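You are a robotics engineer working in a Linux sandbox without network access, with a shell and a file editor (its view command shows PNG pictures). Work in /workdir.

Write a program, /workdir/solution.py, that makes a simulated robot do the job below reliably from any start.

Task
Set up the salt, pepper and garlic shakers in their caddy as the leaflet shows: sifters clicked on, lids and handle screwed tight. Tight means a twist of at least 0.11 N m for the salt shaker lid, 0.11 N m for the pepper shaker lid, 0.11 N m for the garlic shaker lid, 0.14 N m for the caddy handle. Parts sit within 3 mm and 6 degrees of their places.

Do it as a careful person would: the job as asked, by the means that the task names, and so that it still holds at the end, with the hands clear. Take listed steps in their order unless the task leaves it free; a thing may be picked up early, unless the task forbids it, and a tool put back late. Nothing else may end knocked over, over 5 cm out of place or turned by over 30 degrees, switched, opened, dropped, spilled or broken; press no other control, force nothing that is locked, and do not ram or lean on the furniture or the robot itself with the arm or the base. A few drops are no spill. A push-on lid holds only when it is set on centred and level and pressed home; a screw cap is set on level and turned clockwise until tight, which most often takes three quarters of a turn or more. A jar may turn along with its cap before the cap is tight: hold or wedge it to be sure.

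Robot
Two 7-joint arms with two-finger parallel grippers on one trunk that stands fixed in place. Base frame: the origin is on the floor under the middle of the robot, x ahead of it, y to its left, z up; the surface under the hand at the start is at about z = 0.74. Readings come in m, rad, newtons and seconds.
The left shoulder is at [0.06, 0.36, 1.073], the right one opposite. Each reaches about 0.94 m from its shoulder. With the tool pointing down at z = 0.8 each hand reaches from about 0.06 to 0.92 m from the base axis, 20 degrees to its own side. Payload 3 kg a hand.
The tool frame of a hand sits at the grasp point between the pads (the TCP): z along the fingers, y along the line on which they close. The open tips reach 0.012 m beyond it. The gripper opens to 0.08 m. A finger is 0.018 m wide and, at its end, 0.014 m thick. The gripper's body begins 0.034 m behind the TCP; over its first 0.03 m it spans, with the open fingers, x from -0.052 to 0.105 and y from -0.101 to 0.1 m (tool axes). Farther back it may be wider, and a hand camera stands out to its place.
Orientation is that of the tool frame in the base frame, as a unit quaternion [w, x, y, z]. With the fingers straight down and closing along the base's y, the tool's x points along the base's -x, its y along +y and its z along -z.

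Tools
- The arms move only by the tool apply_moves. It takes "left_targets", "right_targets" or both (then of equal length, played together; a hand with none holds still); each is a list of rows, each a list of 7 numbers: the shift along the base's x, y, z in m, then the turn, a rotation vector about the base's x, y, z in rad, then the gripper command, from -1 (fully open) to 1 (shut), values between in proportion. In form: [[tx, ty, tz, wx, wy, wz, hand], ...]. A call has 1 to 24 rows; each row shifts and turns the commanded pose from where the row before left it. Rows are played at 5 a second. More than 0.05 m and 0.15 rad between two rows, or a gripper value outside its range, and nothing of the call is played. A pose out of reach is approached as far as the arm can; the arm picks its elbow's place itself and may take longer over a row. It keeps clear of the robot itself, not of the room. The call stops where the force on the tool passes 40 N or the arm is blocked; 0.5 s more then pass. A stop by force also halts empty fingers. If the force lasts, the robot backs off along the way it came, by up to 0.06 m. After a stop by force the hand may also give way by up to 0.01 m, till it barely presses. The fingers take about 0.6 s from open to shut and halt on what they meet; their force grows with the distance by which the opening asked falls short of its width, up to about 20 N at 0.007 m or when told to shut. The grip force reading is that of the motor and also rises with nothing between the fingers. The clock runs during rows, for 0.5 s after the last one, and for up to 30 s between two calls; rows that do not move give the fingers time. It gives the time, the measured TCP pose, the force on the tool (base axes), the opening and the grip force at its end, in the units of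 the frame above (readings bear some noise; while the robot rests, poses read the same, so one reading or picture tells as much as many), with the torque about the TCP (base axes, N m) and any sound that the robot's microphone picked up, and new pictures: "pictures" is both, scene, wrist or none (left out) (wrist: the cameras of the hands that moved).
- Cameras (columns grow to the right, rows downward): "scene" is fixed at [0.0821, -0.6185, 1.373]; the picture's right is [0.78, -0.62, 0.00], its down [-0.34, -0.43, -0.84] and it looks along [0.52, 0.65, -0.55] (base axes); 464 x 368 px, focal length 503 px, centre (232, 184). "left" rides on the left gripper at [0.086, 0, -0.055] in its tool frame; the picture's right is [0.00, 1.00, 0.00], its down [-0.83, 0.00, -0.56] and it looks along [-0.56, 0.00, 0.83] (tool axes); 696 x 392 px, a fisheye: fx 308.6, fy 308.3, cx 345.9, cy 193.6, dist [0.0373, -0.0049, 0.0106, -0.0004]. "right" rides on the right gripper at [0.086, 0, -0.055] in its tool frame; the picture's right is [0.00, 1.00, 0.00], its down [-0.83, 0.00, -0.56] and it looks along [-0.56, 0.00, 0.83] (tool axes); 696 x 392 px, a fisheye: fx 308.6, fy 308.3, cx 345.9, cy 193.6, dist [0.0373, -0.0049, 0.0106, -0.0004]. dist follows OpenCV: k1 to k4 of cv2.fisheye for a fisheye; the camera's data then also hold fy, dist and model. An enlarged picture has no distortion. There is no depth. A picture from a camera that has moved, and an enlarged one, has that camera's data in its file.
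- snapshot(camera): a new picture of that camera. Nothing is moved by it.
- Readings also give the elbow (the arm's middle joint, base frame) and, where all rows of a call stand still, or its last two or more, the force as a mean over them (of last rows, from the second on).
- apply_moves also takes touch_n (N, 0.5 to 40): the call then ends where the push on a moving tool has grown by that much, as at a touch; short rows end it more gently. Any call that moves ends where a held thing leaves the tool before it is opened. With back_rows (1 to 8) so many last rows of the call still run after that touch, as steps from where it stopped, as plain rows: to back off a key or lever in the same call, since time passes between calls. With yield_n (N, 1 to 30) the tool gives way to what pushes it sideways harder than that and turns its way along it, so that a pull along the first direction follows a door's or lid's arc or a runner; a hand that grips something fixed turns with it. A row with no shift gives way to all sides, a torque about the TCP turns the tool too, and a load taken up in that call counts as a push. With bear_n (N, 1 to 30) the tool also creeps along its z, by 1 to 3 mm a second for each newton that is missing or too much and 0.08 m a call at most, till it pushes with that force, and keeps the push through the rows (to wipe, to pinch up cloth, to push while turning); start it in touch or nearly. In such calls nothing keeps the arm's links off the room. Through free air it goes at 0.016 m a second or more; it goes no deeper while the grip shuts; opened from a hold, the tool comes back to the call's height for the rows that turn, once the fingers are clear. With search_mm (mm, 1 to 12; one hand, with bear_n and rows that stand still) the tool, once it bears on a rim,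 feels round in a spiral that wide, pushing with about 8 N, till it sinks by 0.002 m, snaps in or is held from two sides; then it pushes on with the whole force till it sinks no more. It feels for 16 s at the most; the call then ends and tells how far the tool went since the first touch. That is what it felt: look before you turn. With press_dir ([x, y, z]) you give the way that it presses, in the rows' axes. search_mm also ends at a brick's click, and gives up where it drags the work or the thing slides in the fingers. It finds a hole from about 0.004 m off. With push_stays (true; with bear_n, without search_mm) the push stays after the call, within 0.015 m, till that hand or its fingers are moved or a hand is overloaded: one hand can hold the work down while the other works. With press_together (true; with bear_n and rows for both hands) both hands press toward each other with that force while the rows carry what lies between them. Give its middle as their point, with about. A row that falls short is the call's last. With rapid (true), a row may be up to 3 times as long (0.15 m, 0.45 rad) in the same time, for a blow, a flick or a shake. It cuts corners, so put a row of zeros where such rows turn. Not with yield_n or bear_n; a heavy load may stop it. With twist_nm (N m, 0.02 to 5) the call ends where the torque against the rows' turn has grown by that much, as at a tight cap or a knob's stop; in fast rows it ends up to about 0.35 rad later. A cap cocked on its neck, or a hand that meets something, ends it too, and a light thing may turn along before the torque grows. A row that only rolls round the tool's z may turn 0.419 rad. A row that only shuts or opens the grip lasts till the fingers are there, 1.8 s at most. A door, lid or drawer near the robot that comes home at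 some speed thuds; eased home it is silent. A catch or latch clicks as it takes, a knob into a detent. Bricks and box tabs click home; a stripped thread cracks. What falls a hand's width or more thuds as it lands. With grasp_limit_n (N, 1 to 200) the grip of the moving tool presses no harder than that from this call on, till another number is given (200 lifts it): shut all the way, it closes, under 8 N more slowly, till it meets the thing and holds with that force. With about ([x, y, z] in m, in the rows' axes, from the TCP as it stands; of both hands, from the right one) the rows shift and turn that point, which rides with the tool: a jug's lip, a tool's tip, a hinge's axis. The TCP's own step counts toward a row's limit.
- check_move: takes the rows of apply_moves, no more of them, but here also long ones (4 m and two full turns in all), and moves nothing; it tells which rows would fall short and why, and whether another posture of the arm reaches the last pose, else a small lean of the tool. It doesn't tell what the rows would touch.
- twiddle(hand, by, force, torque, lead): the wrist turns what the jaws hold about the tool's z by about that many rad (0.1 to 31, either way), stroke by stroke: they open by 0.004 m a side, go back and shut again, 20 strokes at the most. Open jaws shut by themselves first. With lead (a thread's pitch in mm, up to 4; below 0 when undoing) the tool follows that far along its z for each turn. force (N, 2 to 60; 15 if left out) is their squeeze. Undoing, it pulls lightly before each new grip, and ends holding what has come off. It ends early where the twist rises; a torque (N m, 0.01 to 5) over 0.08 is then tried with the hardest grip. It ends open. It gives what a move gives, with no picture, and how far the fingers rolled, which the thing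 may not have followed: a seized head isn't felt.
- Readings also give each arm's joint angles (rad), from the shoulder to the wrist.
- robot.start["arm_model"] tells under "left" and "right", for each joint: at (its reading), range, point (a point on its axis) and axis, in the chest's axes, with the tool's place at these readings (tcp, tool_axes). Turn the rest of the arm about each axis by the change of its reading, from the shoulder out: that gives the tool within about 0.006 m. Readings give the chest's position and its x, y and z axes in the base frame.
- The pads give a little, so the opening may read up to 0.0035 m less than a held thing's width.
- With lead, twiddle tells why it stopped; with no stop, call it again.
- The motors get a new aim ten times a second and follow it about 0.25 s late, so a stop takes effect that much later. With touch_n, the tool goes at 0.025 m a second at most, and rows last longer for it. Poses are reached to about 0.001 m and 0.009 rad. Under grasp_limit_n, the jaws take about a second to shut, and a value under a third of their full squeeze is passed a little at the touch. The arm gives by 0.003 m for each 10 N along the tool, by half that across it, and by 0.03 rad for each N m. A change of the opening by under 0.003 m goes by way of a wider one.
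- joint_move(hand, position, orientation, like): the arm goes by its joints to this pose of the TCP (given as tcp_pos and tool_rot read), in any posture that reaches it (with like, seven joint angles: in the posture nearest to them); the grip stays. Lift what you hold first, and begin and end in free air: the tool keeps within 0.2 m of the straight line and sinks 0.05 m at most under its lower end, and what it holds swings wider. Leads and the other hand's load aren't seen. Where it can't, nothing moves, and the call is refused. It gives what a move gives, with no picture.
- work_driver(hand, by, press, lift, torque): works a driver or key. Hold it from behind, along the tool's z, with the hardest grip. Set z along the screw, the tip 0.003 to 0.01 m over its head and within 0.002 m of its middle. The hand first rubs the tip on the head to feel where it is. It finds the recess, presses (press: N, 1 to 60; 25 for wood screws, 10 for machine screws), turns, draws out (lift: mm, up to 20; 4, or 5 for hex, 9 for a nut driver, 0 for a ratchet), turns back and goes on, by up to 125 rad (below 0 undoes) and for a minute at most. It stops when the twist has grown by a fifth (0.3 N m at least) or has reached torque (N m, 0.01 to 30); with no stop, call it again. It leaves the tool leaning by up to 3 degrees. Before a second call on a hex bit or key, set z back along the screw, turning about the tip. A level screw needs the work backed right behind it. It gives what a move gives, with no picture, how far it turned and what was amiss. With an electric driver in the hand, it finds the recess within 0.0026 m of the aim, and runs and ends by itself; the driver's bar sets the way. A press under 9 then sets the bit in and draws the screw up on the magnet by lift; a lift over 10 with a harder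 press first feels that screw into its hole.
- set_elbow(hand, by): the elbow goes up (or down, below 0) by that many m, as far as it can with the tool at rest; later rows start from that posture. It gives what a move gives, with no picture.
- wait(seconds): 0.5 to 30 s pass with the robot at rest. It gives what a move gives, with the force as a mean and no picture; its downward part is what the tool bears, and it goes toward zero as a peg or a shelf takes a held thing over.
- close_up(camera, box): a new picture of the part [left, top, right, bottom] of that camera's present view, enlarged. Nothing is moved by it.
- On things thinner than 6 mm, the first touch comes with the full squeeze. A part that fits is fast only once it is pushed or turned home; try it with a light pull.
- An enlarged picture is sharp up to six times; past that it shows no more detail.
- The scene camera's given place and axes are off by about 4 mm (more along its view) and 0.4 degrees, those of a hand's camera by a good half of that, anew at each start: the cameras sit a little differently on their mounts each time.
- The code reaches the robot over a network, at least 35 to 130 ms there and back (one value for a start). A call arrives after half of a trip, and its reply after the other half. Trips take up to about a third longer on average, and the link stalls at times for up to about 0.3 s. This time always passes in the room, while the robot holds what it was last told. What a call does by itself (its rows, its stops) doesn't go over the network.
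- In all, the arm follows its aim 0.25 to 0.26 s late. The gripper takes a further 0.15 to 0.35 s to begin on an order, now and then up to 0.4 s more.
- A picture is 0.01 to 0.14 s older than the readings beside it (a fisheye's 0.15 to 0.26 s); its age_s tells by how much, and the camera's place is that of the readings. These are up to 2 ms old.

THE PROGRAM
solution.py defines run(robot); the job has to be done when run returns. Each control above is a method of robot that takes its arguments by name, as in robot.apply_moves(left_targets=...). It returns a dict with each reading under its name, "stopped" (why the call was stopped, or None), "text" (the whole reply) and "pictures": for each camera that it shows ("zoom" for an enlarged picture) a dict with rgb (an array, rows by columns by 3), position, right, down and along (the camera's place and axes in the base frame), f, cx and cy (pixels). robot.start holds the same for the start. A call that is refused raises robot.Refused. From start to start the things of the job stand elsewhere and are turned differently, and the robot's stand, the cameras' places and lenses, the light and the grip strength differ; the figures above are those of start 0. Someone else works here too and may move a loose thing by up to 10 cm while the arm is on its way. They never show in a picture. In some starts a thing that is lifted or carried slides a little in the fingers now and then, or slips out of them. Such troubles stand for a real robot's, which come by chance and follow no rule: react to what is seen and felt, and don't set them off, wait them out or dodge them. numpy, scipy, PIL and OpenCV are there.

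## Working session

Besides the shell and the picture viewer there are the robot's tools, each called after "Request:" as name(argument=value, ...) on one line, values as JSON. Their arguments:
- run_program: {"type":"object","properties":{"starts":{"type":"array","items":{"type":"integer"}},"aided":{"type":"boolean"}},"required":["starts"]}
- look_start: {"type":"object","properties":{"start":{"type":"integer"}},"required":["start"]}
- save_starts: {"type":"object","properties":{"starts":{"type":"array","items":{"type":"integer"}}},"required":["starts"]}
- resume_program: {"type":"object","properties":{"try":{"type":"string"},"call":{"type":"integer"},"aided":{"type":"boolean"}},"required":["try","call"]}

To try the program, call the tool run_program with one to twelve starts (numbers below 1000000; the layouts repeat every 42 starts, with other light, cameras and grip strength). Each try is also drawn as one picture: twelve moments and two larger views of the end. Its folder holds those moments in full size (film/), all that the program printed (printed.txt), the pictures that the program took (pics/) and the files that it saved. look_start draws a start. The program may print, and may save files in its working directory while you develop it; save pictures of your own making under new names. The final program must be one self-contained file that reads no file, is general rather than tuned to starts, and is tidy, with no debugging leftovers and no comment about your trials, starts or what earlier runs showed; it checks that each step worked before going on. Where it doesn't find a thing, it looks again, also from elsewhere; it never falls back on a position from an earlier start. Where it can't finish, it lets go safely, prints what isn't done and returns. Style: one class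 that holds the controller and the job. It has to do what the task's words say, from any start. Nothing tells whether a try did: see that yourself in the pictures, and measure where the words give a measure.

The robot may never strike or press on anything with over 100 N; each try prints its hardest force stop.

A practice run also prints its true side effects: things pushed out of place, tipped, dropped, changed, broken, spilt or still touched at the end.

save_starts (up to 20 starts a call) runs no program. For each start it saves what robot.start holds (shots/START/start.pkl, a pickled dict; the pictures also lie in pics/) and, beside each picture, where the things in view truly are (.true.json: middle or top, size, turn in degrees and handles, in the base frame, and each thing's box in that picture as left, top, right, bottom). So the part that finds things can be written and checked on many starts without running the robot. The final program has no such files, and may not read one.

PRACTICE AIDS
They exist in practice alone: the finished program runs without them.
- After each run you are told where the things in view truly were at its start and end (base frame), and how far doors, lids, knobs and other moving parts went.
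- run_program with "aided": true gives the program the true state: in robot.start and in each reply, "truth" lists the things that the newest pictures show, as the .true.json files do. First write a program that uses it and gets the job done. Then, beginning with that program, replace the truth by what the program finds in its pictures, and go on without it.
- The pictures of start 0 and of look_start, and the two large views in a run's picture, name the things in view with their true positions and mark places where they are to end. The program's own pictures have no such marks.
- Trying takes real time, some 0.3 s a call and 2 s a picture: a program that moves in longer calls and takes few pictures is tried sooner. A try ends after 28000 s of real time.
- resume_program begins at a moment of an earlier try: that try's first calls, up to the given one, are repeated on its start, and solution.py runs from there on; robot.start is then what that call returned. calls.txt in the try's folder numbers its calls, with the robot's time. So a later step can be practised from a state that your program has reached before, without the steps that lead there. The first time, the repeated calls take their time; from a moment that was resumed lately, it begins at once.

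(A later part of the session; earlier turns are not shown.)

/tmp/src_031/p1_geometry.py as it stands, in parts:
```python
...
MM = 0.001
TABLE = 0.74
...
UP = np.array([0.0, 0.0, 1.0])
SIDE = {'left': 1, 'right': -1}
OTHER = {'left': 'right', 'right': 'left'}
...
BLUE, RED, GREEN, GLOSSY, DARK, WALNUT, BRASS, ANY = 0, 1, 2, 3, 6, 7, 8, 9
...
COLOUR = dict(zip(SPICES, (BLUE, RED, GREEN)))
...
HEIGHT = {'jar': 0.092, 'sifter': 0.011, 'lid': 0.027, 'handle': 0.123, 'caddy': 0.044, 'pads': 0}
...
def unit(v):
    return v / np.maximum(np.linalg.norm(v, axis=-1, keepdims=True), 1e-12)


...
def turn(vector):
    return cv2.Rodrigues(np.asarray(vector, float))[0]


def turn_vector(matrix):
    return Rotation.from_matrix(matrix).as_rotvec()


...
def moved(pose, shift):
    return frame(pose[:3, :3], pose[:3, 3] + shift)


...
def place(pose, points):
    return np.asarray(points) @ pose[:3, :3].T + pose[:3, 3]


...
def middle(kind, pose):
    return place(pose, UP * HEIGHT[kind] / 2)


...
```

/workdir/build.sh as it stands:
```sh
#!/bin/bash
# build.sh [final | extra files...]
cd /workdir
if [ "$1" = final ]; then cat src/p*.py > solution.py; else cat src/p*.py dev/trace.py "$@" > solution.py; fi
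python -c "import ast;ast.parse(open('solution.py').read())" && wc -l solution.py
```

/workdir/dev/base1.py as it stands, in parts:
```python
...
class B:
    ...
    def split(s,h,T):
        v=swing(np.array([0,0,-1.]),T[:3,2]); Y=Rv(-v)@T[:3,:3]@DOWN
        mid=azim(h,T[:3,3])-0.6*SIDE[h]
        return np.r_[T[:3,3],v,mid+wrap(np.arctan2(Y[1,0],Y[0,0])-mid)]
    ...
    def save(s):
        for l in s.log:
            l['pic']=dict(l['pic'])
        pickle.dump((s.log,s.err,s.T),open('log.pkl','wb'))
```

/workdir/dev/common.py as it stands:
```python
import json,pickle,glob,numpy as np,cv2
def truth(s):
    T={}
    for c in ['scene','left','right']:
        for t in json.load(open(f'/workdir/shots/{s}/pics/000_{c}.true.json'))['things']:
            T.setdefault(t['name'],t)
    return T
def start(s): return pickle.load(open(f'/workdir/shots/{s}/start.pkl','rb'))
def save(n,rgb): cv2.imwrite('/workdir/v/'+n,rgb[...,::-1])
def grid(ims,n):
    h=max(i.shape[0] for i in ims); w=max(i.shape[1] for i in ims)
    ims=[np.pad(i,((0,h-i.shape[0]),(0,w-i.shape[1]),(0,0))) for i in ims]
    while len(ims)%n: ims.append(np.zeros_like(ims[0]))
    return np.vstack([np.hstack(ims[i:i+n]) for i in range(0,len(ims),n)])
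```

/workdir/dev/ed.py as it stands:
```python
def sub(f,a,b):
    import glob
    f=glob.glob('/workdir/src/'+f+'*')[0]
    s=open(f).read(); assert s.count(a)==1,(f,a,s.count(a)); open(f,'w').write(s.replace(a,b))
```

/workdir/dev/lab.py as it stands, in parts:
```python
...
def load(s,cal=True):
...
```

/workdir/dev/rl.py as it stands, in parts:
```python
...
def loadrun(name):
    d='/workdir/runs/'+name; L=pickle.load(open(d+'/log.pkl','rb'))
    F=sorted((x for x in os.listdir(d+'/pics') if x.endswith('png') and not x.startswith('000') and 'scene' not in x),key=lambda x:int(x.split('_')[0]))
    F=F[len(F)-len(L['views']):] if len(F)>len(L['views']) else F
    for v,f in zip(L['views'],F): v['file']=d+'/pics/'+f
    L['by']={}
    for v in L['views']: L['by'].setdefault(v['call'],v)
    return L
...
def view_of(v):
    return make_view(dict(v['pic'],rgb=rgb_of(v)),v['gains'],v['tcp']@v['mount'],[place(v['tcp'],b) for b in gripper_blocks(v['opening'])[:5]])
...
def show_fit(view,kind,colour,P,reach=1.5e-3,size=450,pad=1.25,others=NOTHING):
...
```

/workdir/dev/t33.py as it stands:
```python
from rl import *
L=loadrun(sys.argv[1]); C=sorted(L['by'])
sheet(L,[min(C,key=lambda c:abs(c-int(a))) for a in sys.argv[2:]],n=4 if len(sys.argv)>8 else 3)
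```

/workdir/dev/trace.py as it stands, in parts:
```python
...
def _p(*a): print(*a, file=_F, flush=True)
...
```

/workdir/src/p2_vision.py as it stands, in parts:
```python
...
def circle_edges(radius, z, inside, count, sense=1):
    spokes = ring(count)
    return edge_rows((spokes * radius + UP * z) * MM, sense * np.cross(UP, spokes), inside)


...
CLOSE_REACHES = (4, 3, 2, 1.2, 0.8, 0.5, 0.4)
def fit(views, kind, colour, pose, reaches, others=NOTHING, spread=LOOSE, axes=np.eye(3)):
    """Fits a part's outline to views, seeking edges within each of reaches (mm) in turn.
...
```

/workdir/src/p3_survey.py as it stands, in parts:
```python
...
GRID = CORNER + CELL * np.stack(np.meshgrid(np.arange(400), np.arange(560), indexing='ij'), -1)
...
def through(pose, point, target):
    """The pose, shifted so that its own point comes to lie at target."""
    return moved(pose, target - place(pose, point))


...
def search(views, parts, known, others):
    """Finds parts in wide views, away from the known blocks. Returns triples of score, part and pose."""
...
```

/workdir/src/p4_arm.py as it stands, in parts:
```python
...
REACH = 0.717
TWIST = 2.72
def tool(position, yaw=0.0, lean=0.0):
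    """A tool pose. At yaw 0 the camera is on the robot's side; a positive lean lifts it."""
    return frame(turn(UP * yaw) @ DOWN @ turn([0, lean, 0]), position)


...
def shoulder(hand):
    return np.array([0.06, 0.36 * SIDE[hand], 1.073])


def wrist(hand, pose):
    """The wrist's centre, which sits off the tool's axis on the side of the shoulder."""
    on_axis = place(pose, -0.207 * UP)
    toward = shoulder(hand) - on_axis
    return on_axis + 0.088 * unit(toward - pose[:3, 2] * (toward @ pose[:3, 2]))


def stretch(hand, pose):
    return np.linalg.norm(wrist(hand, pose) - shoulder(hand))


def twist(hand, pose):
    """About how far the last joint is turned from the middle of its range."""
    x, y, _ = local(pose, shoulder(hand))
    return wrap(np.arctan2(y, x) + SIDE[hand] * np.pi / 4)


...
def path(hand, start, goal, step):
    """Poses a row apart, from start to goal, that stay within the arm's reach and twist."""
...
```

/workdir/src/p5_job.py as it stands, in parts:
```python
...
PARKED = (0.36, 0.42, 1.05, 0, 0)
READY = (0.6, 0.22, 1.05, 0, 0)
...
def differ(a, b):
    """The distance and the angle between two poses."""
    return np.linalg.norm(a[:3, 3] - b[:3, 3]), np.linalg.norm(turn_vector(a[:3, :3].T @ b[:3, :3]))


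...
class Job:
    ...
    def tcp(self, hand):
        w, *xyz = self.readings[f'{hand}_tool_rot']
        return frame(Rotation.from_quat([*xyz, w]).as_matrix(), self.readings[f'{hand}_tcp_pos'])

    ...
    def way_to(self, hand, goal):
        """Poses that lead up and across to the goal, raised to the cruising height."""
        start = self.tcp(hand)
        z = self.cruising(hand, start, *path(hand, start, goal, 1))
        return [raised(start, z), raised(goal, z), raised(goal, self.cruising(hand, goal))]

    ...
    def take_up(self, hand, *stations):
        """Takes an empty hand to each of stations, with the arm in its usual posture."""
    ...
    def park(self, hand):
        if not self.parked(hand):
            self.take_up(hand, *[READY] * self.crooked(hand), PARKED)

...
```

View /workdir/v/a.png

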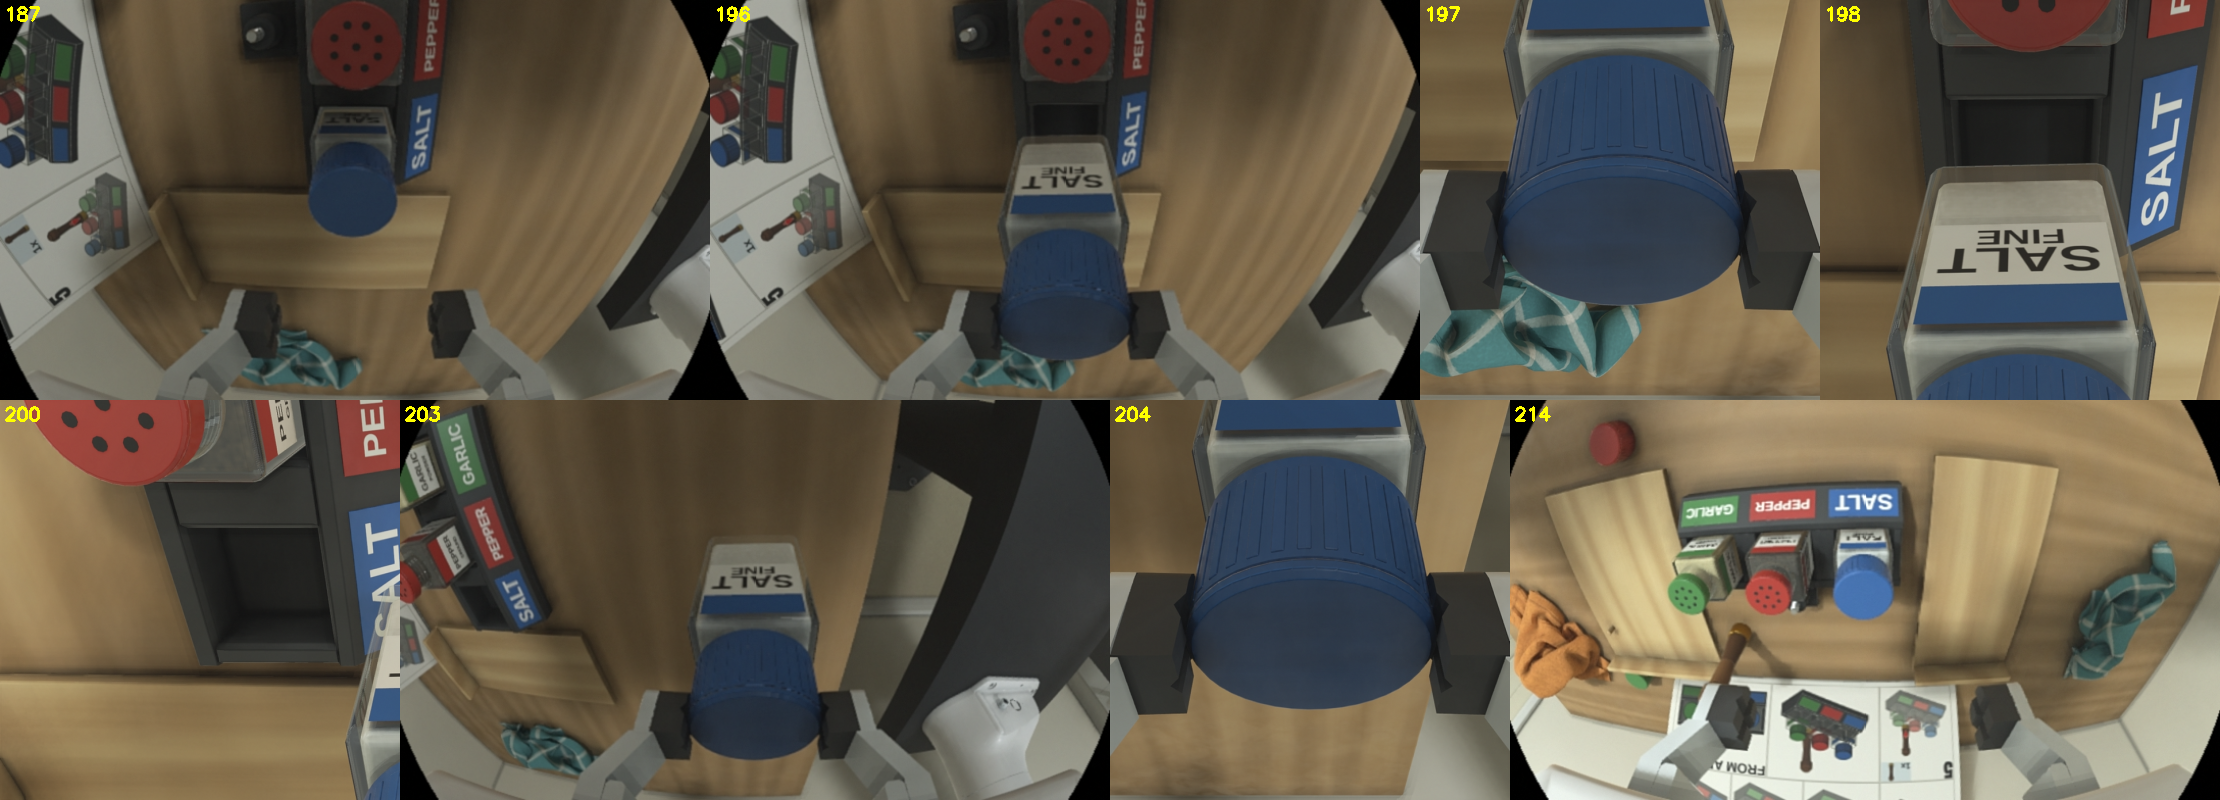

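```bash
cd /workdir/dev && cat > t64.py <<'EOF'
from rl import *
L=loadrun(sys.argv[1]); ims=[]; name=sys.argv[2]; kind='sifter' if 'sifter' in name else 'lid' if 'lid' in name else 'handle' if 'handle' in name else 'jar'; col=COLOUR.get(name.split()[0],DARK)
for c in map(int,sys.argv[3:]):
    v=L['by'][c]; w=view_of(v); P=v['parts'][name]; tcp=v['tcp']
    Q,s=fit([w],kind,col,P,(6,*CLOSE_REACHES),spread=(0.005,0.002,0.005,0.05,0.2,0.05),axes=tcp[:3,:3]); print(c,s,differ(P,Q))
    ims.append(show_fit(w,kind,col,Q,reach=.5e-3,size=500))
save('a.png',grid(ims,3))
EOF
OMP_NUM_THREADS=1 python t64.py 033_start191 'garlic sifter' 125 129 146 167 381 385; grep -h 'measure_held' /workdir/runs/03[23]*/log.txt | grep -o 's0\.[0-9]*' | sort | uniq -c | head -40 | tr '\n' ' '
```

```text
125 0.3286815731397283 (np.float64(0.0012888029650420752), np.float64(0.04530777931880995))
129 0.41455511936716205 (np.float64(0.001096208832282785), np.float64(0.04984813536454013))
146 0.3684327468030349 (np.float64(0.0006716131151256918), np.float64(0.02321322011038197))
167 0.3395755266938902 (np.float64(0.0012519055697096158), np.float64(0.026584547266572153))
381 0.33238571365275643 (np.float64(0.0016124026110866322), np.float64(0.04282093707828096))
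385 0.43478401829978336 (np.float64(0.0014985559134130019), np.float64(0.044649963976401856))
      1 s0.31       1 s0.33       1 s0.34       2 s0.35       1 s0.36       5 s0.37       2 s0.38       2 s0.39       2 s0.43       4 s0.44       6 s0.45       2 s0.46       2 s0.48       1 s0.49       1 s0.50       2 s0.53       2 s0.56       1 s0.57       1 s0.58       3 s0.59       2 s0.60       4 s0.61       3 s0.62       1 s0.63       5 s0.64       3 s0.65       5 s0.66       6 s0.67      12 s0.68       7 s0.69      12 s0.70      37 s0.71      28 s0.72      16 s0.73      13 s0.74      27 s0.75       2 s0.76      12 s0.77      17 s0.78      27 s0.79 
```

View /workdir/v/a.png

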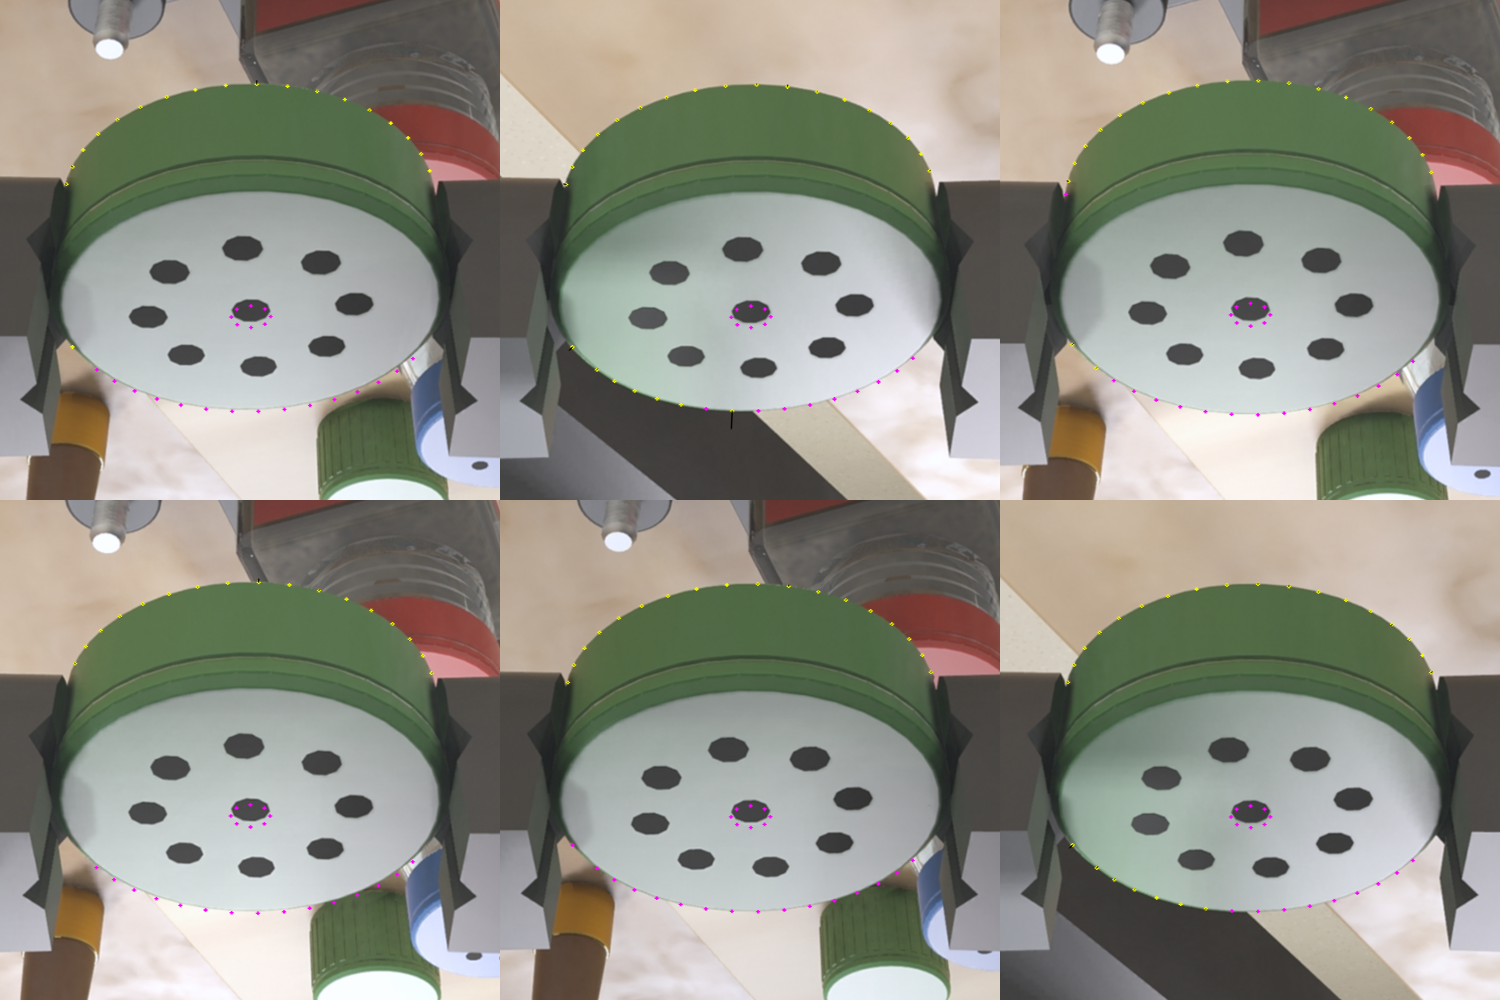

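```bash
cd /workdir && cat > dev/x7.py <<'EOF'

def experiment(job):
    rng = np.random.default_rng(int(job.start['left_tcp_pos'][0] * 1e4) % 1000); out = []
    job.cloth = np.full(GRID.shape[:2], TABLE)
    _p({h: [j['range'] for j in job.start['arm_model'][h]['joints']] if 'joints' in job.start['arm_model'][h] else job.start['arm_model'][h] for h in SIDE})
    for hand in SIDE:
        job.park(OTHER[hand]); job.take_up(hand, READY)
        n = 0
        while n < 350:
            p = np.array([rng.uniform(.33, .8), SIDE[hand] * rng.uniform(-.2, .48), rng.uniform(.755, .87)])
            lean = rng.uniform(.15, .95) * rng.choice([-1, 1])
            pose = tool(p, rng.uniform(-np.pi, np.pi), lean)
            if abs(twist(hand, pose)) > TWIST or not .27 < stretch(hand, pose) < REACH: continue
            if np.hypot(*(place(pose, [0 * UP, -0.2 * UP])[:, :2] * [1, -SIDE[hand]] - PARKED[:2]).T).min() < .28: continue
            n += 1
            poses = [job.tcp(hand)]
            for g in job.way_to(hand, pose) + [pose]:
                seg = path(hand, poses[-1], g, .04)
                poses += seg[::-1][::3][::-1]
            rows = [[*map(float, b[:3, 3] - a[:3, 3]), *map(float, turn_vector(b[:3, :3] @ a[:3, :3].T)), -1.0] for a, b in zip(poses, poses[1:])]
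            try: r = job.robot._r.check_move(**{hand + '_targets': rows[:24]})
            except job.robot.Refused as e: r = dict(text='REFUSED ' + str(e))
            out.append((hand, pose, len(rows), r['text']))
    pickle.dump(out, open('checks.pkl', 'wb'))
EOF
./build.sh dev/x7.py
```

```text
1872 solution.py
```

Request:
run_program(starts=[0,1])

```text
start 0: the program ran to its end; ended at 75 s after 707 calls; force stops 0; side effects: none; picture: runs/034_start0/film.png
truly, at the start (base frame, m): iron caddy middle [0.63, -0.025, 0.762], turned -90.0 degrees; salt shaker middle [0.767, 0.056, 0.786], turned -171.0 degrees; pepper shaker middle [0.678, 0.327, 0.763], turned 14.0 degrees; garlic shaker middle [0.453, 0.151, 0.763], turned 89.0 degrees; salt sifter middle [0.53, -0.235, 0.752], turned -18.0 degrees; salt shaker lid middle [0.766, -0.243, 0.762], turned 113.0 degrees; pepper sifter middle [0.51, -0.074, 0.745], turned -143.0 degrees; pepper shaker lid middle [0.695, -0.256, 0.762], turned -105.0 degrees; garlic sifter middle [0.439, -0.158, 0.745], turned 157.0 degrees; garlic shaker lid middle [0.754, -0.02, 0.753], turned 46.0 degrees; caddy handle middle [0.569, -0.336, 0.81], turned 178.0 degrees; shaker jar board middle [0.67, 0.19, 0.759], turned -90.0 degrees; shaker lid board middle [0.67, -0.247, 0.759], turned -90.0 degrees; teal towel middle [0.734, 0.403, 0.765], its own corners [[0.858, 0.378, 0.744], [0.761, 0.412, 0.741], [0.608, 0.452, 0.741], [0.758, 0.478, 0.741]], 19% lying open; orange t-shirt middle [0.776, -0.483, 0.772], its own corners (two of the hem, then the upper outer ends) [[0.769, -0.404, 0.741], [0.778, -0.476, 0.741], [0.676, -0.531, 0.741], [0.851, -0.428, 0.741]], the middle of its top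 edge [0.752, -0.567, 0.745], 20% lying open; seasoning leaflet middle [0.934, -0.067, 0.873], turned -94.0 degrees
truly, at the end (base frame, m): iron caddy middle [0.63, -0.025, 0.762], turned -90.0 degrees; salt shaker middle [0.767, 0.056, 0.786], turned -171.0 degrees; pepper shaker middle [0.678, 0.327, 0.763], turned 14.0 degrees; garlic shaker middle [0.453, 0.151, 0.763], turned 89.0 degrees; salt sifter middle [0.53, -0.235, 0.752], turned -18.0 degrees; salt shaker lid middle [0.766, -0.243, 0.762], turned 113.0 degrees; pepper sifter middle [0.51, -0.074, 0.745], turned -143.0 degrees; pepper shaker lid middle [0.695, -0.256, 0.762], turned -105.0 degrees; garlic sifter middle [0.439, -0.158, 0.745], turned 157.0 degrees; garlic shaker lid middle [0.754, -0.02, 0.753], turned 46.0 degrees; caddy handle middle [0.569, -0.336, 0.81], turned 178.0 degrees; shaker lid board middle [0.67, -0.247, 0.759], turned -90.0 degrees; orange t-shirt middle [0.776, -0.483, 0.772], its own corners (two of the hem, then the upper outer ends) [[0.769, -0.404, 0.741], [0.778, -0.476, 0.741], [0.676, -0.531, 0.741], [0.851, -0.428, 0.741]], the middle of its top edge [0.752, -0.567, 0.745], 20% lying open; seasoning leaflet middle [0.934, -0.067, 0.873], turned -94.0 degrees

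start 1: the program ran to its end; ended at 42 s after 707 calls; force stops 0; side effects: none; picture: runs/034_start1/film.png
truly, at the start (base frame, m): iron caddy middle [0.633, 0.038, 0.762], turned -91.0 degrees; salt shaker middle [0.66, 0.392, 0.763], turned -167.0 degrees; pepper shaker middle [0.757, 0.203, 0.795], turned 157.0 degrees; garlic shaker middle [0.509, 0.05, 0.786], turned -83.0 degrees; salt sifter middle [0.755, -0.069, 0.745], turned 9.0 degrees; salt shaker lid middle [0.752, -0.238, 0.762], turned 84.0 degrees; pepper sifter middle [0.747, 0.092, 0.745], turned 75.0 degrees; pepper shaker lid middle [0.568, -0.245, 0.762], turned 145.0 degrees; garlic sifter middle [0.522, -0.06, 0.745], turned 105.0 degrees; garlic shaker lid middle [0.833, -0.238, 0.753], turned 149.0 degrees; caddy handle middle [0.622, -0.372, 0.754], turned 177.0 degrees; shaker jar board middle [0.672, 0.245, 0.759], turned -95.0 degrees; shaker lid board middle [0.67, -0.197, 0.759], turned -90.0 degrees; teal towel middle [0.735, 0.452, 0.765], its own corners [[0.858, 0.428, 0.744], [0.762, 0.462, 0.741], [0.608, 0.502, 0.741], [0.758, 0.528, 0.741]], 19% lying open; orange t-shirt middle [0.776, -0.433, 0.772], its own corners (two of the hem, then the upper outer ends) [[0.769, -0.354, 0.741], [0.778, -0.426, 0.741], [0.676, -0.482, 0.741], [0.851, -0.378, 0.741]], the middle of its top edge [0.751, -0.517, 0.745], 20% lying open
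truly, at the end (base frame, m): iron caddy middle [0.633, 0.038, 0.762], turned -91.0 degrees; salt shaker middle [0.66, 0.392, 0.763], turned -167.0 degrees; pepper shaker middle [0.757, 0.203, 0.795], turned 157.0 degrees; garlic shaker middle [0.509, 0.05, 0.786], turned -83.0 degrees; salt sifter middle [0.755, -0.069, 0.745], turned 9.0 degrees; salt shaker lid middle [0.752, -0.238, 0.762], turned 84.0 degrees; pepper sifter middle [0.747, 0.092, 0.745], turned 75.0 degrees; pepper shaker lid middle [0.568, -0.245, 0.762], turned 145.0 degrees; garlic sifter middle [0.522, -0.06, 0.745], turned 105.0 degrees; garlic shaker lid middle [0.833, -0.238, 0.753], turned 149.0 degrees; caddy handle middle [0.622, -0.372, 0.754], turned 177.0 degrees; shaker lid board middle [0.67, -0.197, 0.759], turned -90.0 degrees; orange t-shirt middle [0.776, -0.433, 0.772], its own corners (two of the hem, then the upper outer ends) [[0.769, -0.354, 0.741], [0.778, -0.426, 0.741], [0.676, -0.482, 0.741], [0.851, -0.378, 0.741]], the middle of its top edge [0.751, -0.517, 0.745], 20% lying open
```

```bash
cd /workdir/dev && head -c 900 ../runs/034_start0/log.txt; cat > t65.py <<'EOF'
from rl import *
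import re,collections
D=[x for s in (0,1) for x in pickle.load(open(f'/workdir/runs/034_start{s}/checks.pkl','rb'))]
print(); print(collections.Counter(x[2]>24 for x in D))
seen=collections.Counter()
for h,P,n,t in D:
    k=re.sub(r'-?\d+\.\d+|row \d+|rows [\d, to-]+','#',t)[:110]; seen[k]+=1
for k,c in seen.most_common(14): print(c,k.replace('\n','|'))
print([t for *_,t in D if 'joint 6' in t][0])
EOF
python t65.py
```

```text
{'left': {'at': [0.19286, 0.15813, 0.08744, 2.01987, -0.01676, 0.96447, 0.2892], 'range': [[-2.86234, 2.86234], [-1.72788, 1.72788], [-2.86234, 2.86234], [0.10472, 3.03687], [-2.86234, 2.86234], [-0.57596, 3.12414], [-3.64774, 2.07694]], 'point': [[0.06, 0.36, 0.0], [0.06, 0.36, 0.0], [0.1088, 0.3505, 0.3121], [0.1871, 0.3278, 0.2991], [0.535, 0.2259, 0.148], [0.535, 0.2259, 0.148], [0.6194, 0.2009, 0.041]], 'axis': [[0.0, 0.0, -1.0], [0.1917, 0.9815, 0.0], [-0.1546, 0.0302, -0.9875], [0.2756, 0.9612, -0.0138], [-0.7877, 0.234, 0.57], [0.2848, 0.9586, 0.0], [0.0001, 0.0, 1.0]], 'slides': [False, False, False, False, False, False, False], 'tcp': [0.6194, 0.2009, -0.059], 'tool_axes': [[-1.0, -0.0004, 0.0001], [-0.0004, 1.0, 0.0], [-0.0001, 0.0, -1.0]]}, 'right': {'at': [-0.06632, -0.11153, 0.01466, 2.34171, 0.00192, 0.91141, -0.05323], 'range': [[-2.86234, 2.86234], [-1.72788, 1.72788], [
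Counter({False: 1400})
1397 every row is in reach
1 right hand would fall short: # (#: joint 5 at its end (1 is at the shoulder); short by # m and # rad; no clear
1 right hand would fall short: # (#: joint 5, 7 at its end (1 is at the shoulder); short by # m and # rad; no cl
1 right hand would fall short: # (#: the arm would meet the robot's body; short by # m and # rad; another posturTraceback (most recent call last):
  File "/workdir/dev/t65.py", line 9, in <module>
    print([t for *_,t in D if 'joint 6' in t][0])
          ~~~~~~~~~~~~~~~~~~~~~~~~~~~~~~~~~~~^^^
IndexError: list index out of range
```

```bash
cd /workdir/dev && cat > t66.py <<'EOF'
from rl import *
def bend(hand,pose):
    d=wrist(hand,pose)-shoulder(hand); s=np.linalg.norm(d); d/=s
    b=np.arccos((s*s+.393**2-.326**2)/(2*s*.393)); down=unit(-UP+d*d[2])
    f=d*np.cos(b)+down*np.sin(b); n=d*np.sin(b)-down*np.cos(b); side=np.cross(n,f)
    z=pose[:3,2]; return np.round([s,np.arccos(z@f),z@n,z@side*SIDE[hand]],2)
for run,calls in (('033_start190',range(48,135)),('032_start172',range(48,66)),('031_start141',range(60,70))):
    L=loadrun(run); print(run); last=None
    for c in sorted(L['by']):
        if c in calls:
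            v=L['by'][c]; b=bend(v['hand'],v['tcp'])
            if last is None or np.abs(b-last).max()>.03: print(' ',c,v['hand'],np.round(v['tcp'][:3,3],3),np.round(v['tcp'][:3,2],2),b)
            last=b
EOF
python t66.py; grep -v 'apply_m' ../runs/033_start190/log.txt | awk '/^#4[0-9]/,/^#1[4-9][0-9]/' | cut -c1-150 | grep -v 'measure_held\|set_grip' | head -40; grep -m2 'joint 6' ../runs/033_start190/log.txt
```

```text
033_start190
  50 left [ 0.481 -0.009  0.911] [-0.    0.71 -0.7 ] [ 0.59  1.74 -0.89  0.43]
  53 left [ 0.478 -0.007  0.815] [ 0.02  0.68 -0.73] [ 0.58  1.53 -0.9   0.43]
  59 left [ 0.46  -0.121  0.96 ] [ 0.36 -0.61 -0.71] [ 0.42  0.16  0.09 -0.13]
  65 left [ 0.46  -0.119  0.96 ] [ 0.36 -0.62 -0.69] [ 0.42  0.19  0.13 -0.14]
  119 left [0.44  0.058 0.98 ] [-0.  0. -1.] [ 0.41  1.03 -0.86  0.  ]
  121 left [0.48  0.059 0.907] [ 0.    0.01 -1.  ] [ 0.43  0.86 -0.76  0.01]
  124 left [0.48  0.06  0.875] [-0. -0. -1.] [ 0.43  0.78 -0.71 -0.  ]
  130 left [0.67  0.089 0.96 ] [ 0.  0. -1.] [ 0.59  1.18 -0.92  0.  ]
032_start172
  49 left [ 0.372 -0.03   0.91 ] [ 0.5   0.5  -0.71] [ 0.45  1.28 -0.7   0.65]
  52 left [ 0.372 -0.027  0.812] [ 0.5   0.5  -0.71] [ 0.46  1.13 -0.63  0.65]
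  58 left [ 0.42  -0.079  0.961] [ 0.36 -0.61 -0.71] [ 0.36  0.21  0.17 -0.13]
  64 left [ 0.42  -0.078  0.96 ] [ 0.01 -0.72 -0.69] [ 0.38  0.57 -0.07 -0.53]
031_start141
  62 left [0.468 0.123 0.915] [ 0.51 -0.35 -0.79] [ 0.28  0.24  0.23 -0.05]
  69 left [0.466 0.114 0.92 ] [ 0.51 -0.21 -0.83] [0.29 0.12 0.06 0.1 ]
#48 [114] advance ======== pepper shaker
  #48 plan pepper shaker c6.5 left standing_goals h65.0 lam45 lean45 tw0.02 st0.568  2.0s
  #48 plan garlic sifter c7.6 left standing_goals h17.0 lam-23 lean23 tw-2.27 st0.694  4.9s
  #48 plan garlic sifter c8.3 left standing_goals h16.4 lam-15 lean15 tw-2.48 st0.711  5.3s
#48 [114] approach pepper shaker
  #51 inspect at(480.8 59.6 763.9) t87.7 s0.79 
  #51 plan pepper shaker c6.3 left standing_goals h65.0 lam45 lean43 tw0.03 st0.556  2.1s
  #53 inspect at(480.4 59.7 763.2) t87.8 s0.86 
  #55 reach_for off(-0.0 -0.4 -0.4)  
  #63 lower False off(0.6 -0.3 30.3)  
  #69 lower False off(1.3 -1.3 24.6)  
  #75 lower False off(0.3 -0.8 27.6)  
  #81 lower False off(1.3 -0.7 29.1)  
  #87 lower False off(1.2 -0.4 25.5)  
  #93 lower False off(1.1 -1.4 28.1)  
  #99 lower False off(0.7 -1.0 30.6)  
  #105 lower False off(2.3 -0.5 26.2)  
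!! #106 [191] put: the pepper shaker does not go into its place best 0.80
!! #111 [197] go: the left hand did not arrive: None best 0.00
#115 [204] advance ======== pepper shaker
   #117 [210] joint_m left p[0.6, 0.2198, 1.0502] F[-0.2, -0.4, -0.1] M[0.02, 0.02, -0.01] w0.0788 
  #119 find pepper shaker  at(479.5 59.3 786.0) t0.0 s0.68 
  #119 plan pepper shaker c1.1 left seat_goals h65.0 lam-0 lean0 tw0.36 st0.432  
  #119 plan garlic sifter c7.6 left standing_goals h17.0 lam-23 lean23 tw-2.27 st0.694  4.2s
  #119 plan garlic sifter c8.2 left standing_goals h16.4 lam-15 lean15 tw-2.48 st0.711  4.5s
#119 [213] approach pepper shaker
  #122 inspect at(479.8 59.9 786.0) t0.0 s0.74 
  #122 plan pepper shaker c0.8 left seat_goals h65.0 lam-0 lean0 tw0.36 st0.432  
  #124 inspect at(480.0 59.9 786.0) t0.0 s0.82 
  #126 reach_for off(-0.6 -0.4 0.3)  
  #132 refit True caddy at(679.7 90.2 761.7) t0.0 s0.84 
  #135 lower True off(0.5 -0.2 0.5)  
  #138 refit True pepper shaker at(670.9 90.9 797.3) t0.1 s0.73 
  #138 check_seated at(670.9 90.9 797.3) t0.1 misfit(0.2 0.5) True s0.73 
#138 [246] advance ======== garlic shaker
  #138 plan garlic shaker c0.8 left seat_goals h65.0 lam-0 lean0 tw-0.52 st0.431  
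  #138 plan garlic sifter c7.8 left standing_goals h17.0 lam-23 lean23 tw-2.27 st0.694  4.6s
  #138 plan garlic sifter c8.2 left standing_goals h16.4 lam-15 lean15 tw-2.48 st0.711  4.3s
#138 [246] approach garlic shaker
  #141 inspect at(543.2 178.8 786.0) t0.0 s0.78 
   #61 [149] apply_m left p[0.4598, -0.1188, 0.8424] F[0.0, 0.5, -1.0] M[0.01, -0.01, 0.0] w0.0457  left hand out of reach, approached as far as the arm can: row 6 (row 6: joint 6 at its end (1 is at the shoulder); short by 0.018 m and 0.0 rad)
   #62 [149] apply_m left p[0.4597, -0.119, 0.8391] F[0.6, -0.1, -1.3] M[-0.02, 0.01, -0.01] w0.0457  left hand out of reach, approached as far as the arm can: row 1 (row 1: joint 6 at its end (1 is at the shoulder); short by 0.029 m and 0.0 rad)
```

```bash
cd /workdir/dev && cat > t67.py <<'EOF'
from rl import *
exec(open('t66.py').read().split('for run')[0].split('\n',1)[1])
L=loadrun('033_start190'); P=L['by'][59]['tcp'].copy(); P[:3,3]=.4597,-.119,.839; print(bend('left',P))
L=loadrun('032_start172'); P=L['by'][58]['tcp'].copy(); P[:3,3]=.4185,-.0787,.8958; print(bend('left',P))
P=L['by'][64]['tcp'].copy(); P[:3,3]=.42,-.078,.807; print('ok',bend('left',P))
out=[]
for f in sorted(glob.glob('/workdir/runs/0[23]*/log.pkl')):
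    L=pickle.load(open(f,'rb')); b=[(bend(v['hand'],v['tcp'])[2],v['call'],*bend(v['hand'],v['tcp'])) for v in L['views']]
    if b and max(b)[0]>-.3: print(f.split('/')[-2],np.array(max(b)[1:]),open(f[:-3]+'txt').read().count('joint 6 at')+open(f[:-3]+'txt').read().count(', 6 at'))
EOF
python t67.py 2>&1 | grep -v Warn | tail -40
```

```text
022_start111 [199.     0.37   0.21  -0.12  -0.17] 0
022_start112 [73.    0.3   0.79  0.59  0.39] 0
022_start114 [52.    0.39  0.83  0.04  0.73] 0
022_start115 [137.     0.36   0.28  -0.24   0.13] 0
022_start116 [211.     0.37   0.18  -0.15  -0.1 ] 0
022_start117 [21.    0.65  0.21 -0.2   0.04] 0
022_start118 [190.     0.42   0.19  -0.17   0.1 ] 0
028_start124 [41.    0.38  0.23 -0.08 -0.21] 0
028_start125 [258.     0.39   0.74   0.24   0.63] 0
028_start126 [168.     0.3    0.21   0.13   0.15] 0
028_start136 [240.     0.42   0.69  -0.24   0.59] 0
028_start137 [96.    0.41  0.3  -0.1   0.28] 0
028_start142 [127.     0.39   0.13  -0.12   0.03] 0
028_start145 [105.     0.4    0.83  -0.06   0.74] 0
028_start156 [53.    0.38  0.84 -0.05  0.74] 0
029_start139 [99.    0.45  1.29  0.3  -0.91] 0
030_start131 [241.     0.34   0.66   0.61   0.11] 0
030_start133 [476.     0.45   1.29   0.3   -0.91] 0
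030_start139 [389.     0.45   1.29   0.3   -0.91] 0
031_start127 [120.     0.48   0.91  -0.28  -0.74] 0
031_start129 [305.     0.45   1.29   0.29  -0.92] 3
031_start132 [286.     0.43   1.39   0.22  -0.96] 0
031_start134 [185.     0.45   1.29   0.29  -0.91] 0
031_start138 [444.     0.43   1.39   0.22  -0.96] 0
031_start141 [136.     0.34   0.43   0.38  -0.16] 1
031_start147 [419.     0.38   0.15   0.01   0.15] 0
031_start148 [300.     0.45   1.29   0.3   -0.91] 0
032_start168 [146.     0.31   0.16   0.09   0.13] 0
032_start169 [275.     0.37   0.79   0.12   0.7 ] 0
032_start170 [34.    0.35  0.56  0.5   0.16] 0
032_start172 [59.    0.36  0.21  0.17 -0.13] 1
032_start177 [168.     0.34   0.19  -0.1    0.16] 0
032_start178 [244.     0.42   0.9   -0.13   0.77] 0
032_start179 [105.     0.4    0.3   -0.01   0.29] 0
033_start180 [73.    0.38  0.7  -0.02  0.65] 0
033_start184 [17.    0.65  0.25 -0.22  0.11] 0
033_start187 [63.    0.37  0.49 -0.02 -0.47] 0
033_start188 [62.    0.36  0.21  0.15 -0.14] 0
033_start189 [165.     0.35   0.25  -0.2    0.14] 0
033_start190 [110.     0.41   0.2    0.14  -0.14] 27
```

```bash
cd /workdir/dev && python t67.py 2>&1 | grep -v Warn | head -4; grep -h 'set_elb\|joint_m' ../runs/033_start190/log.txt | head -5 | cut -c1-150; sed -n '55,64p' ../runs/033_start190/calls.txt | cut -c1-200; grep -c 'as far as' ../runs/0[23]*/log.txt | grep -v ':0' | tr '\n' ' '
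```

```text
[ 0.44  0.36  0.33 -0.12]
[ 0.37  0.36  0.33 -0.12]
ok [ 0.41  0.59  0.22 -0.51]
022_start111 [199.     0.37   0.21  -0.12  -0.17] 0
   #11 [45] joint_m right p[0.3599, -0.42, 1.0496] F[0.9, -0.1, -0.3] M[-0.01, -0.01, 0.0] w0.08 
   #117 [210] joint_m left p[0.6, 0.2198, 1.0502] F[-0.2, -0.4, -0.1] M[0.02, 0.02, -0.01] w0.0788 
   #275 [586] joint_m left p[0.3595, 0.4199, 1.0503] F[-0.2, -0.6, 0.0] M[0.0, 0.01, -0.01] w0.0642 
   #276 [589] joint_m right p[0.6001, -0.2198, 1.05] F[-0.2, -0.1, -0.4] M[-0.01, 0.02, 0.03] w0.08 
   #325 [697] joint_m right p[0.3601, -0.4202, 1.0501] F[0.0, -0.1, -0.3] M[-0.05, -0.02, -0.04] w0.0792 
55 138.3 s apply_moves
56 140.1 s apply_moves
57 141.2 s apply_moves
58 146.1 s apply_moves
59 146.1 s snapshot
60 146.3 s close_up
61 148.6 s apply_moves
62 149.3 s apply_moves
63 150.1 s apply_moves
64 151.8 s apply_moves
../runs/022_start114/log.txt:10 ../runs/025_start114/log.txt:11 ../runs/030_start133/log.txt:5 ../runs/031_start129/log.txt:3 ../runs/031_start141/log.txt:4 ../runs/031_start148/log.txt:1 ../runs/032_start170/log.txt:1 ../runs/032_start172/log.txt:2 ../runs/033_start188/log.txt:1 ../runs/033_start190/log.txt:27 
```

```bash
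cd /workdir && cp -r src /tmp/src_033 && python - <<'EOF'
import sys; sys.path.insert(0,'dev')
from ed import sub
sub('p2','''            rows.append(circle_edges(1.7, HEIGHT[kind] / MM, colour, 8, sense=-1))
''','''            rows.append(circle_edges(1.7, HEIGHT[kind] / MM, DARK, 8))
''')
sub('p2','''    fall = np.where((inside == ANY)[:, None], 3 * np.abs(change).max(2), value[:, :-6] - value[:, 6:])
    fall = np.maximum(fall, (inside == WALNUT)[:, None] * (change @ [-1, -0.5, 1.5]))
''','''    contrast, seeking = np.abs(change).max(2), inside[:, None]
    fall = np.where(seeking == ANY, 3 * contrast, value[:, :-6] - value[:, 6:])
    fall = np.maximum(fall, (seeking == WALNUT) * (change @ [-1, -0.5, 1.5]))
    glare = (np.ptp(logs[:, :-6], axis=2) < 0.2) & (rgb[:, :-6].min(2) > 100) & (pixel[:, None] < 0.3 * MM)
    fall = np.maximum(fall, (GLOSSY <= seeking) * (seeking < DARK) * glare * 2 * contrast)
''')
EOF
cd dev && cat > t68.py <<'EOF'
from rl import *
import re,types
old={}
for f in sorted(glob.glob('/tmp/src_033/p*.py')): exec(compile(open(f).read(),f,'exec'),old)
rng=np.random.default_rng(0); R=[]
for run in sys.argv[1:]:
  for f in sorted(glob.glob(f'/workdir/runs/{run}*/log.pkl')):
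    r=f.split('/')[-2]; L=loadrun(r); cur=None; seen=set()
    for l in open(f[:-3]+'txt'):
        m=re.search(r'\] (?:approach|advance ========) (.*)',l)
        if m: cur=m[1].strip()
        m=re.search(r'#(\d+) (inspect|measure_held|check_seated) (?:True |False )?at\((\S+) (\S+) (\S+)\) t(\S+)(?: ERR\((\S+) (\S+) (\S+)\))?',l)
        if m and cur and ('sifter' in cur or 'lid' in cur) and int(m[1]) in L['by'] and m[1] not in seen:
            seen.add(m[1]); c=int(m[1]); V=L['by'][c]
            kind='lid' if 'lid' in cur else 'sifter'; v=view_of(V); col=COLOUR[cur.split()[0]]
            mid=np.array([float(m[i]) for i in (3,4,5)])*MM
            P=through(V['parts'][cur],UP*HEIGHT[kind]/2,mid); tcp=V['tcp']
            k=dict(spread=(0.005,0.002,0.005,0.05,0.2,0.05),axes=tcp[:3,:3]) if m[2]=='measure_held' else {}
            A,a=old['fit']([v],kind,col,P,CLOSE_REACHES,**k); B,b=fit([v],kind,col,P,CLOSE_REACHES,**k)
            N=moved(P,turn(UP*rng.uniform(0,7))@[rng.uniform(.02,.04),0,0])
            na=old['fit']([v],kind,col,N,CLOSE_REACHES,**k)[1]; Q,nb=fit([v],kind,col,N,CLOSE_REACHES,**k)
            if np.linalg.norm(middle(kind,Q)-mid)<.004: na=nb=0
            T=mid-np.array([float(m[i]) for i in (7,8,9)])*MM if m[7] else np.full(3,np.nan)
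            R.append((m[2],kind,a,b,np.linalg.norm(middle(kind,A)-middle(kind,B))/MM,na,nb,np.linalg.norm(middle(kind,A)-T)/MM,np.linalg.norm(middle(kind,B)-T)/MM,r,c))
for w in ('inspect','measure_held','check_seated'):
  for kind in ('sifter','lid'):
    X=[x for x in R if x[:2]==(w,kind)]; a=np.array([x[2:9] for x in X])
    print(w,kind,len(X),'old',np.percentile(a[:,0],[0,2,10,50]).round(2),'new',np.percentile(a[:,1],[0,2,10,50]).round(2),'shift',np.percentile(a[:,2],[50,95,100]).round(2),'neg',a[:,3].max().round(2),a[:,4].max().round(2),'err',np.nanmean(a[:,5:7],0).round(2))
    print('    ',[(x[-2],x[-1],round(x[2],2),round(x[3],2)) for x in sorted(X,key=lambda x:x[3])[:3]], [(x[-2],x[-1],round(x[4],1)) for x in sorted(X,key=lambda x:-x[4])[:2]])
EOF
OMP_NUM_THREADS=1 python t68.py 028 032 033 2>&1 | sed 's/np.float64//g'
```

```text
inspect sifter 276 old [0.47 0.67 0.74 0.78] new [0.49 0.66 0.73 0.78] shift [0.   0.07 1.31] neg 0.11 0.14 err [0.73 0.74]
     [('033_start188', 131, (0.47), (0.49)), ('032_start172', 173, (0.53), (0.52)), ('032_start175', 71, (0.64), (0.64))] [('032_start172', 173, (1.3)), ('028_start137', 94, (0.3))]
inspect lid 243 old [0.37 0.53 0.74 0.8 ] new [0.37 0.53 0.74 0.8 ] shift [0.   0.01 0.56] neg 0.62 0.62 err [1.15 1.14]
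     [('028_start139', 158, (0.37), (0.37)), ('033_start181', 169, (0.41), (0.41)), ('032_start177', 168, (0.48), (0.48))] [('028_start156', 188, (0.6)), ('032_start179', 146, (0.5))]
measure_held sifter 135 old [0.34 0.34 0.4  0.68] new [0.49 0.59 0.62 0.7 ] shift [0.   1.03 2.49] neg 0.28 0.23 err [1.04 1.04]
     [('033_start184', 128, (0.61), (0.49)), ('032_start169', 142, (0.57), (0.57)), ('032_start177', 83, (0.6), (0.59))] [('033_start184', 128, (2.5)), ('033_start191', 125, (1.5))]
measure_held lid 110 old [0.46 0.55 0.64 0.71] new [0.55 0.57 0.64 0.71] shift [0.   0.32 0.95] neg 0.37 0.37 err [0.87 0.88]
     [('032_start175', 140, (0.54), (0.55)), ('032_start177', 141, (0.58), (0.55)), ('028_start126', 235, (0.55), (0.57))] [('028_start137', 143, (1.0)), ('032_start170', 237, (0.5))]
check_seated sifter 105 old [0.71 0.74 0.75 0.79] new [0.71 0.72 0.75 0.79] shift [0.01 0.07 0.17] neg 0.18 0.27 err [0.57 0.57]
     [('028_start145', 261, (0.71), (0.71)), ('033_start188', 148, (0.74), (0.72)), ('028_start136', 116, (0.72), (0.72))] [('028_start126', 203, (0.2)), ('028_start136', 96, (0.2))]
check_seated lid 206 old [0.72 0.73 0.76 0.8 ] new [0.6  0.73 0.75 0.8 ] shift [0.01 0.1  9.7 ] neg 0.44 0.44 err [0.77 0.78]
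     [('033_start184', 205, (0.73), (0.6)), ('032_start179', 162, (0.76), (0.64)), ('033_start190', 237, (0.72), (0.71))] [('032_start179', 162, (9.7)), ('033_start184', 205, (6.3))]
```

```bash
cd /workdir && python - <<'EOF'
import sys; sys.path.insert(0,'dev')
from ed import sub
sub('p2','''    glare = (np.ptp(logs[:, :-6], axis=2) < 0.2) & (rgb[:, :-6].min(2) > 100) & (pixel[:, None] < 0.3 * MM)
    fall = np.maximum(fall, (GLOSSY <= seeking) * (seeking < DARK) * glare * 2 * contrast)
''','''    if reach < 1.5 * MM:
        glare = (np.ptp(logs[:, :-6], axis=2) < 0.2) & (rgb[:, :-6].min(2) > 100)
        fall = np.maximum(fall, (GLOSSY <= seeking) * (seeking < DARK) * glare * 2 * contrast)
''')
EOF
cd dev; OMP_NUM_THREADS=1 python t68.py 028 032 033 2>&1 | sed 's/np.float64//g'; OMP_NUM_THREADS=1 python t64.py 033_start191 'garlic sifter' 125 129 146 >/dev/null; cp ../v/a.png ../v/b.png; OMP_NUM_THREADS=1 python t33.py 033_start181 169 171; cp ../v/a.png ../v/c.png;  OMP_NUM_THREADS=1 python t33.py 032_start177 160 161 168; python - <<'EOF'
import cv2,numpy as np
ims=[cv2.imread(f'/workdir/v/{n}.png') for n in 'bca']; ims=[cv2.resize(i,(i.shape[1]*330//i.shape[0],330)) for i in ims]; W=max(i.shape[1] for i in ims)
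cv2.imwrite('/workdir/v/a.png',np.vstack([np.pad(i,((0,0),(0,W-i.shape[1]),(0,0))) for i in ims]))
EOF
```

```text
inspect sifter 276 old [0.47 0.67 0.74 0.78] new [0.49 0.66 0.73 0.78] shift [0.   0.08 1.31] neg 0.11 0.14 err [0.73 0.74]
     [('033_start188', 131, (0.47), (0.49)), ('032_start172', 173, (0.53), (0.52)), ('032_start175', 71, (0.64), (0.64))] [('032_start172', 173, (1.3)), ('028_start137', 94, (0.3))]
inspect lid 243 old [0.37 0.53 0.74 0.8 ] new [0.37 0.53 0.74 0.8 ] shift [0.   0.   0.74] neg 0.62 0.62 err [1.15 1.14]
     [('028_start139', 158, (0.37), (0.37)), ('033_start181', 169, (0.41), (0.41)), ('032_start177', 168, (0.48), (0.48))] [('028_start156', 188, (0.7)), ('032_start170', 173, (0.3))]
measure_held sifter 135 old [0.34 0.34 0.4  0.68] new [0.57 0.6  0.62 0.69] shift [0.   1.1  1.99] neg 0.28 0.27 err [1.04 1.04]
     [('032_start169', 142, (0.57), (0.57)), ('033_start191', 406, (0.43), (0.59)), ('032_start177', 83, (0.6), (0.6))] [('033_start191', 381, (2.0)), ('033_start191', 339, (1.8))]
measure_held lid 110 old [0.46 0.55 0.64 0.71] new [0.54 0.59 0.64 0.71] shift [0.   0.19 0.44] neg 0.37 0.37 err [0.87 0.87]
     [('032_start175', 140, (0.54), (0.54)), ('032_start177', 141, (0.58), (0.55)), ('028_start126', 235, (0.55), (0.59))] [('032_start170', 237, (0.4)), ('033_start186', 162, (0.3))]
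check_seated sifter 105 old [0.71 0.74 0.75 0.79] new [0.71 0.72 0.75 0.79] shift [0.01 0.06 0.15] neg 0.18 0.21 err [0.57 0.57]
     [('028_start145', 261, (0.71), (0.71)), ('033_start188', 148, (0.74), (0.72)), ('028_start136', 116, (0.72), (0.72))] [('028_start143', 165, (0.1)), ('028_start136', 96, (0.1))]
check_seated lid 206 old [0.72 0.73 0.76 0.8 ] new [0.7  0.73 0.76 0.8 ] shift [0.   0.04 0.12] neg 0.44 0.44 err [0.77 0.77]
     [('033_start190', 237, (0.72), (0.7)), ('028_start143', 184, (0.72), (0.72)), ('033_start182', 155, (0.73), (0.72))] [('033_start189', 212, (0.1)), ('028_start142', 201, (0.1))]
```

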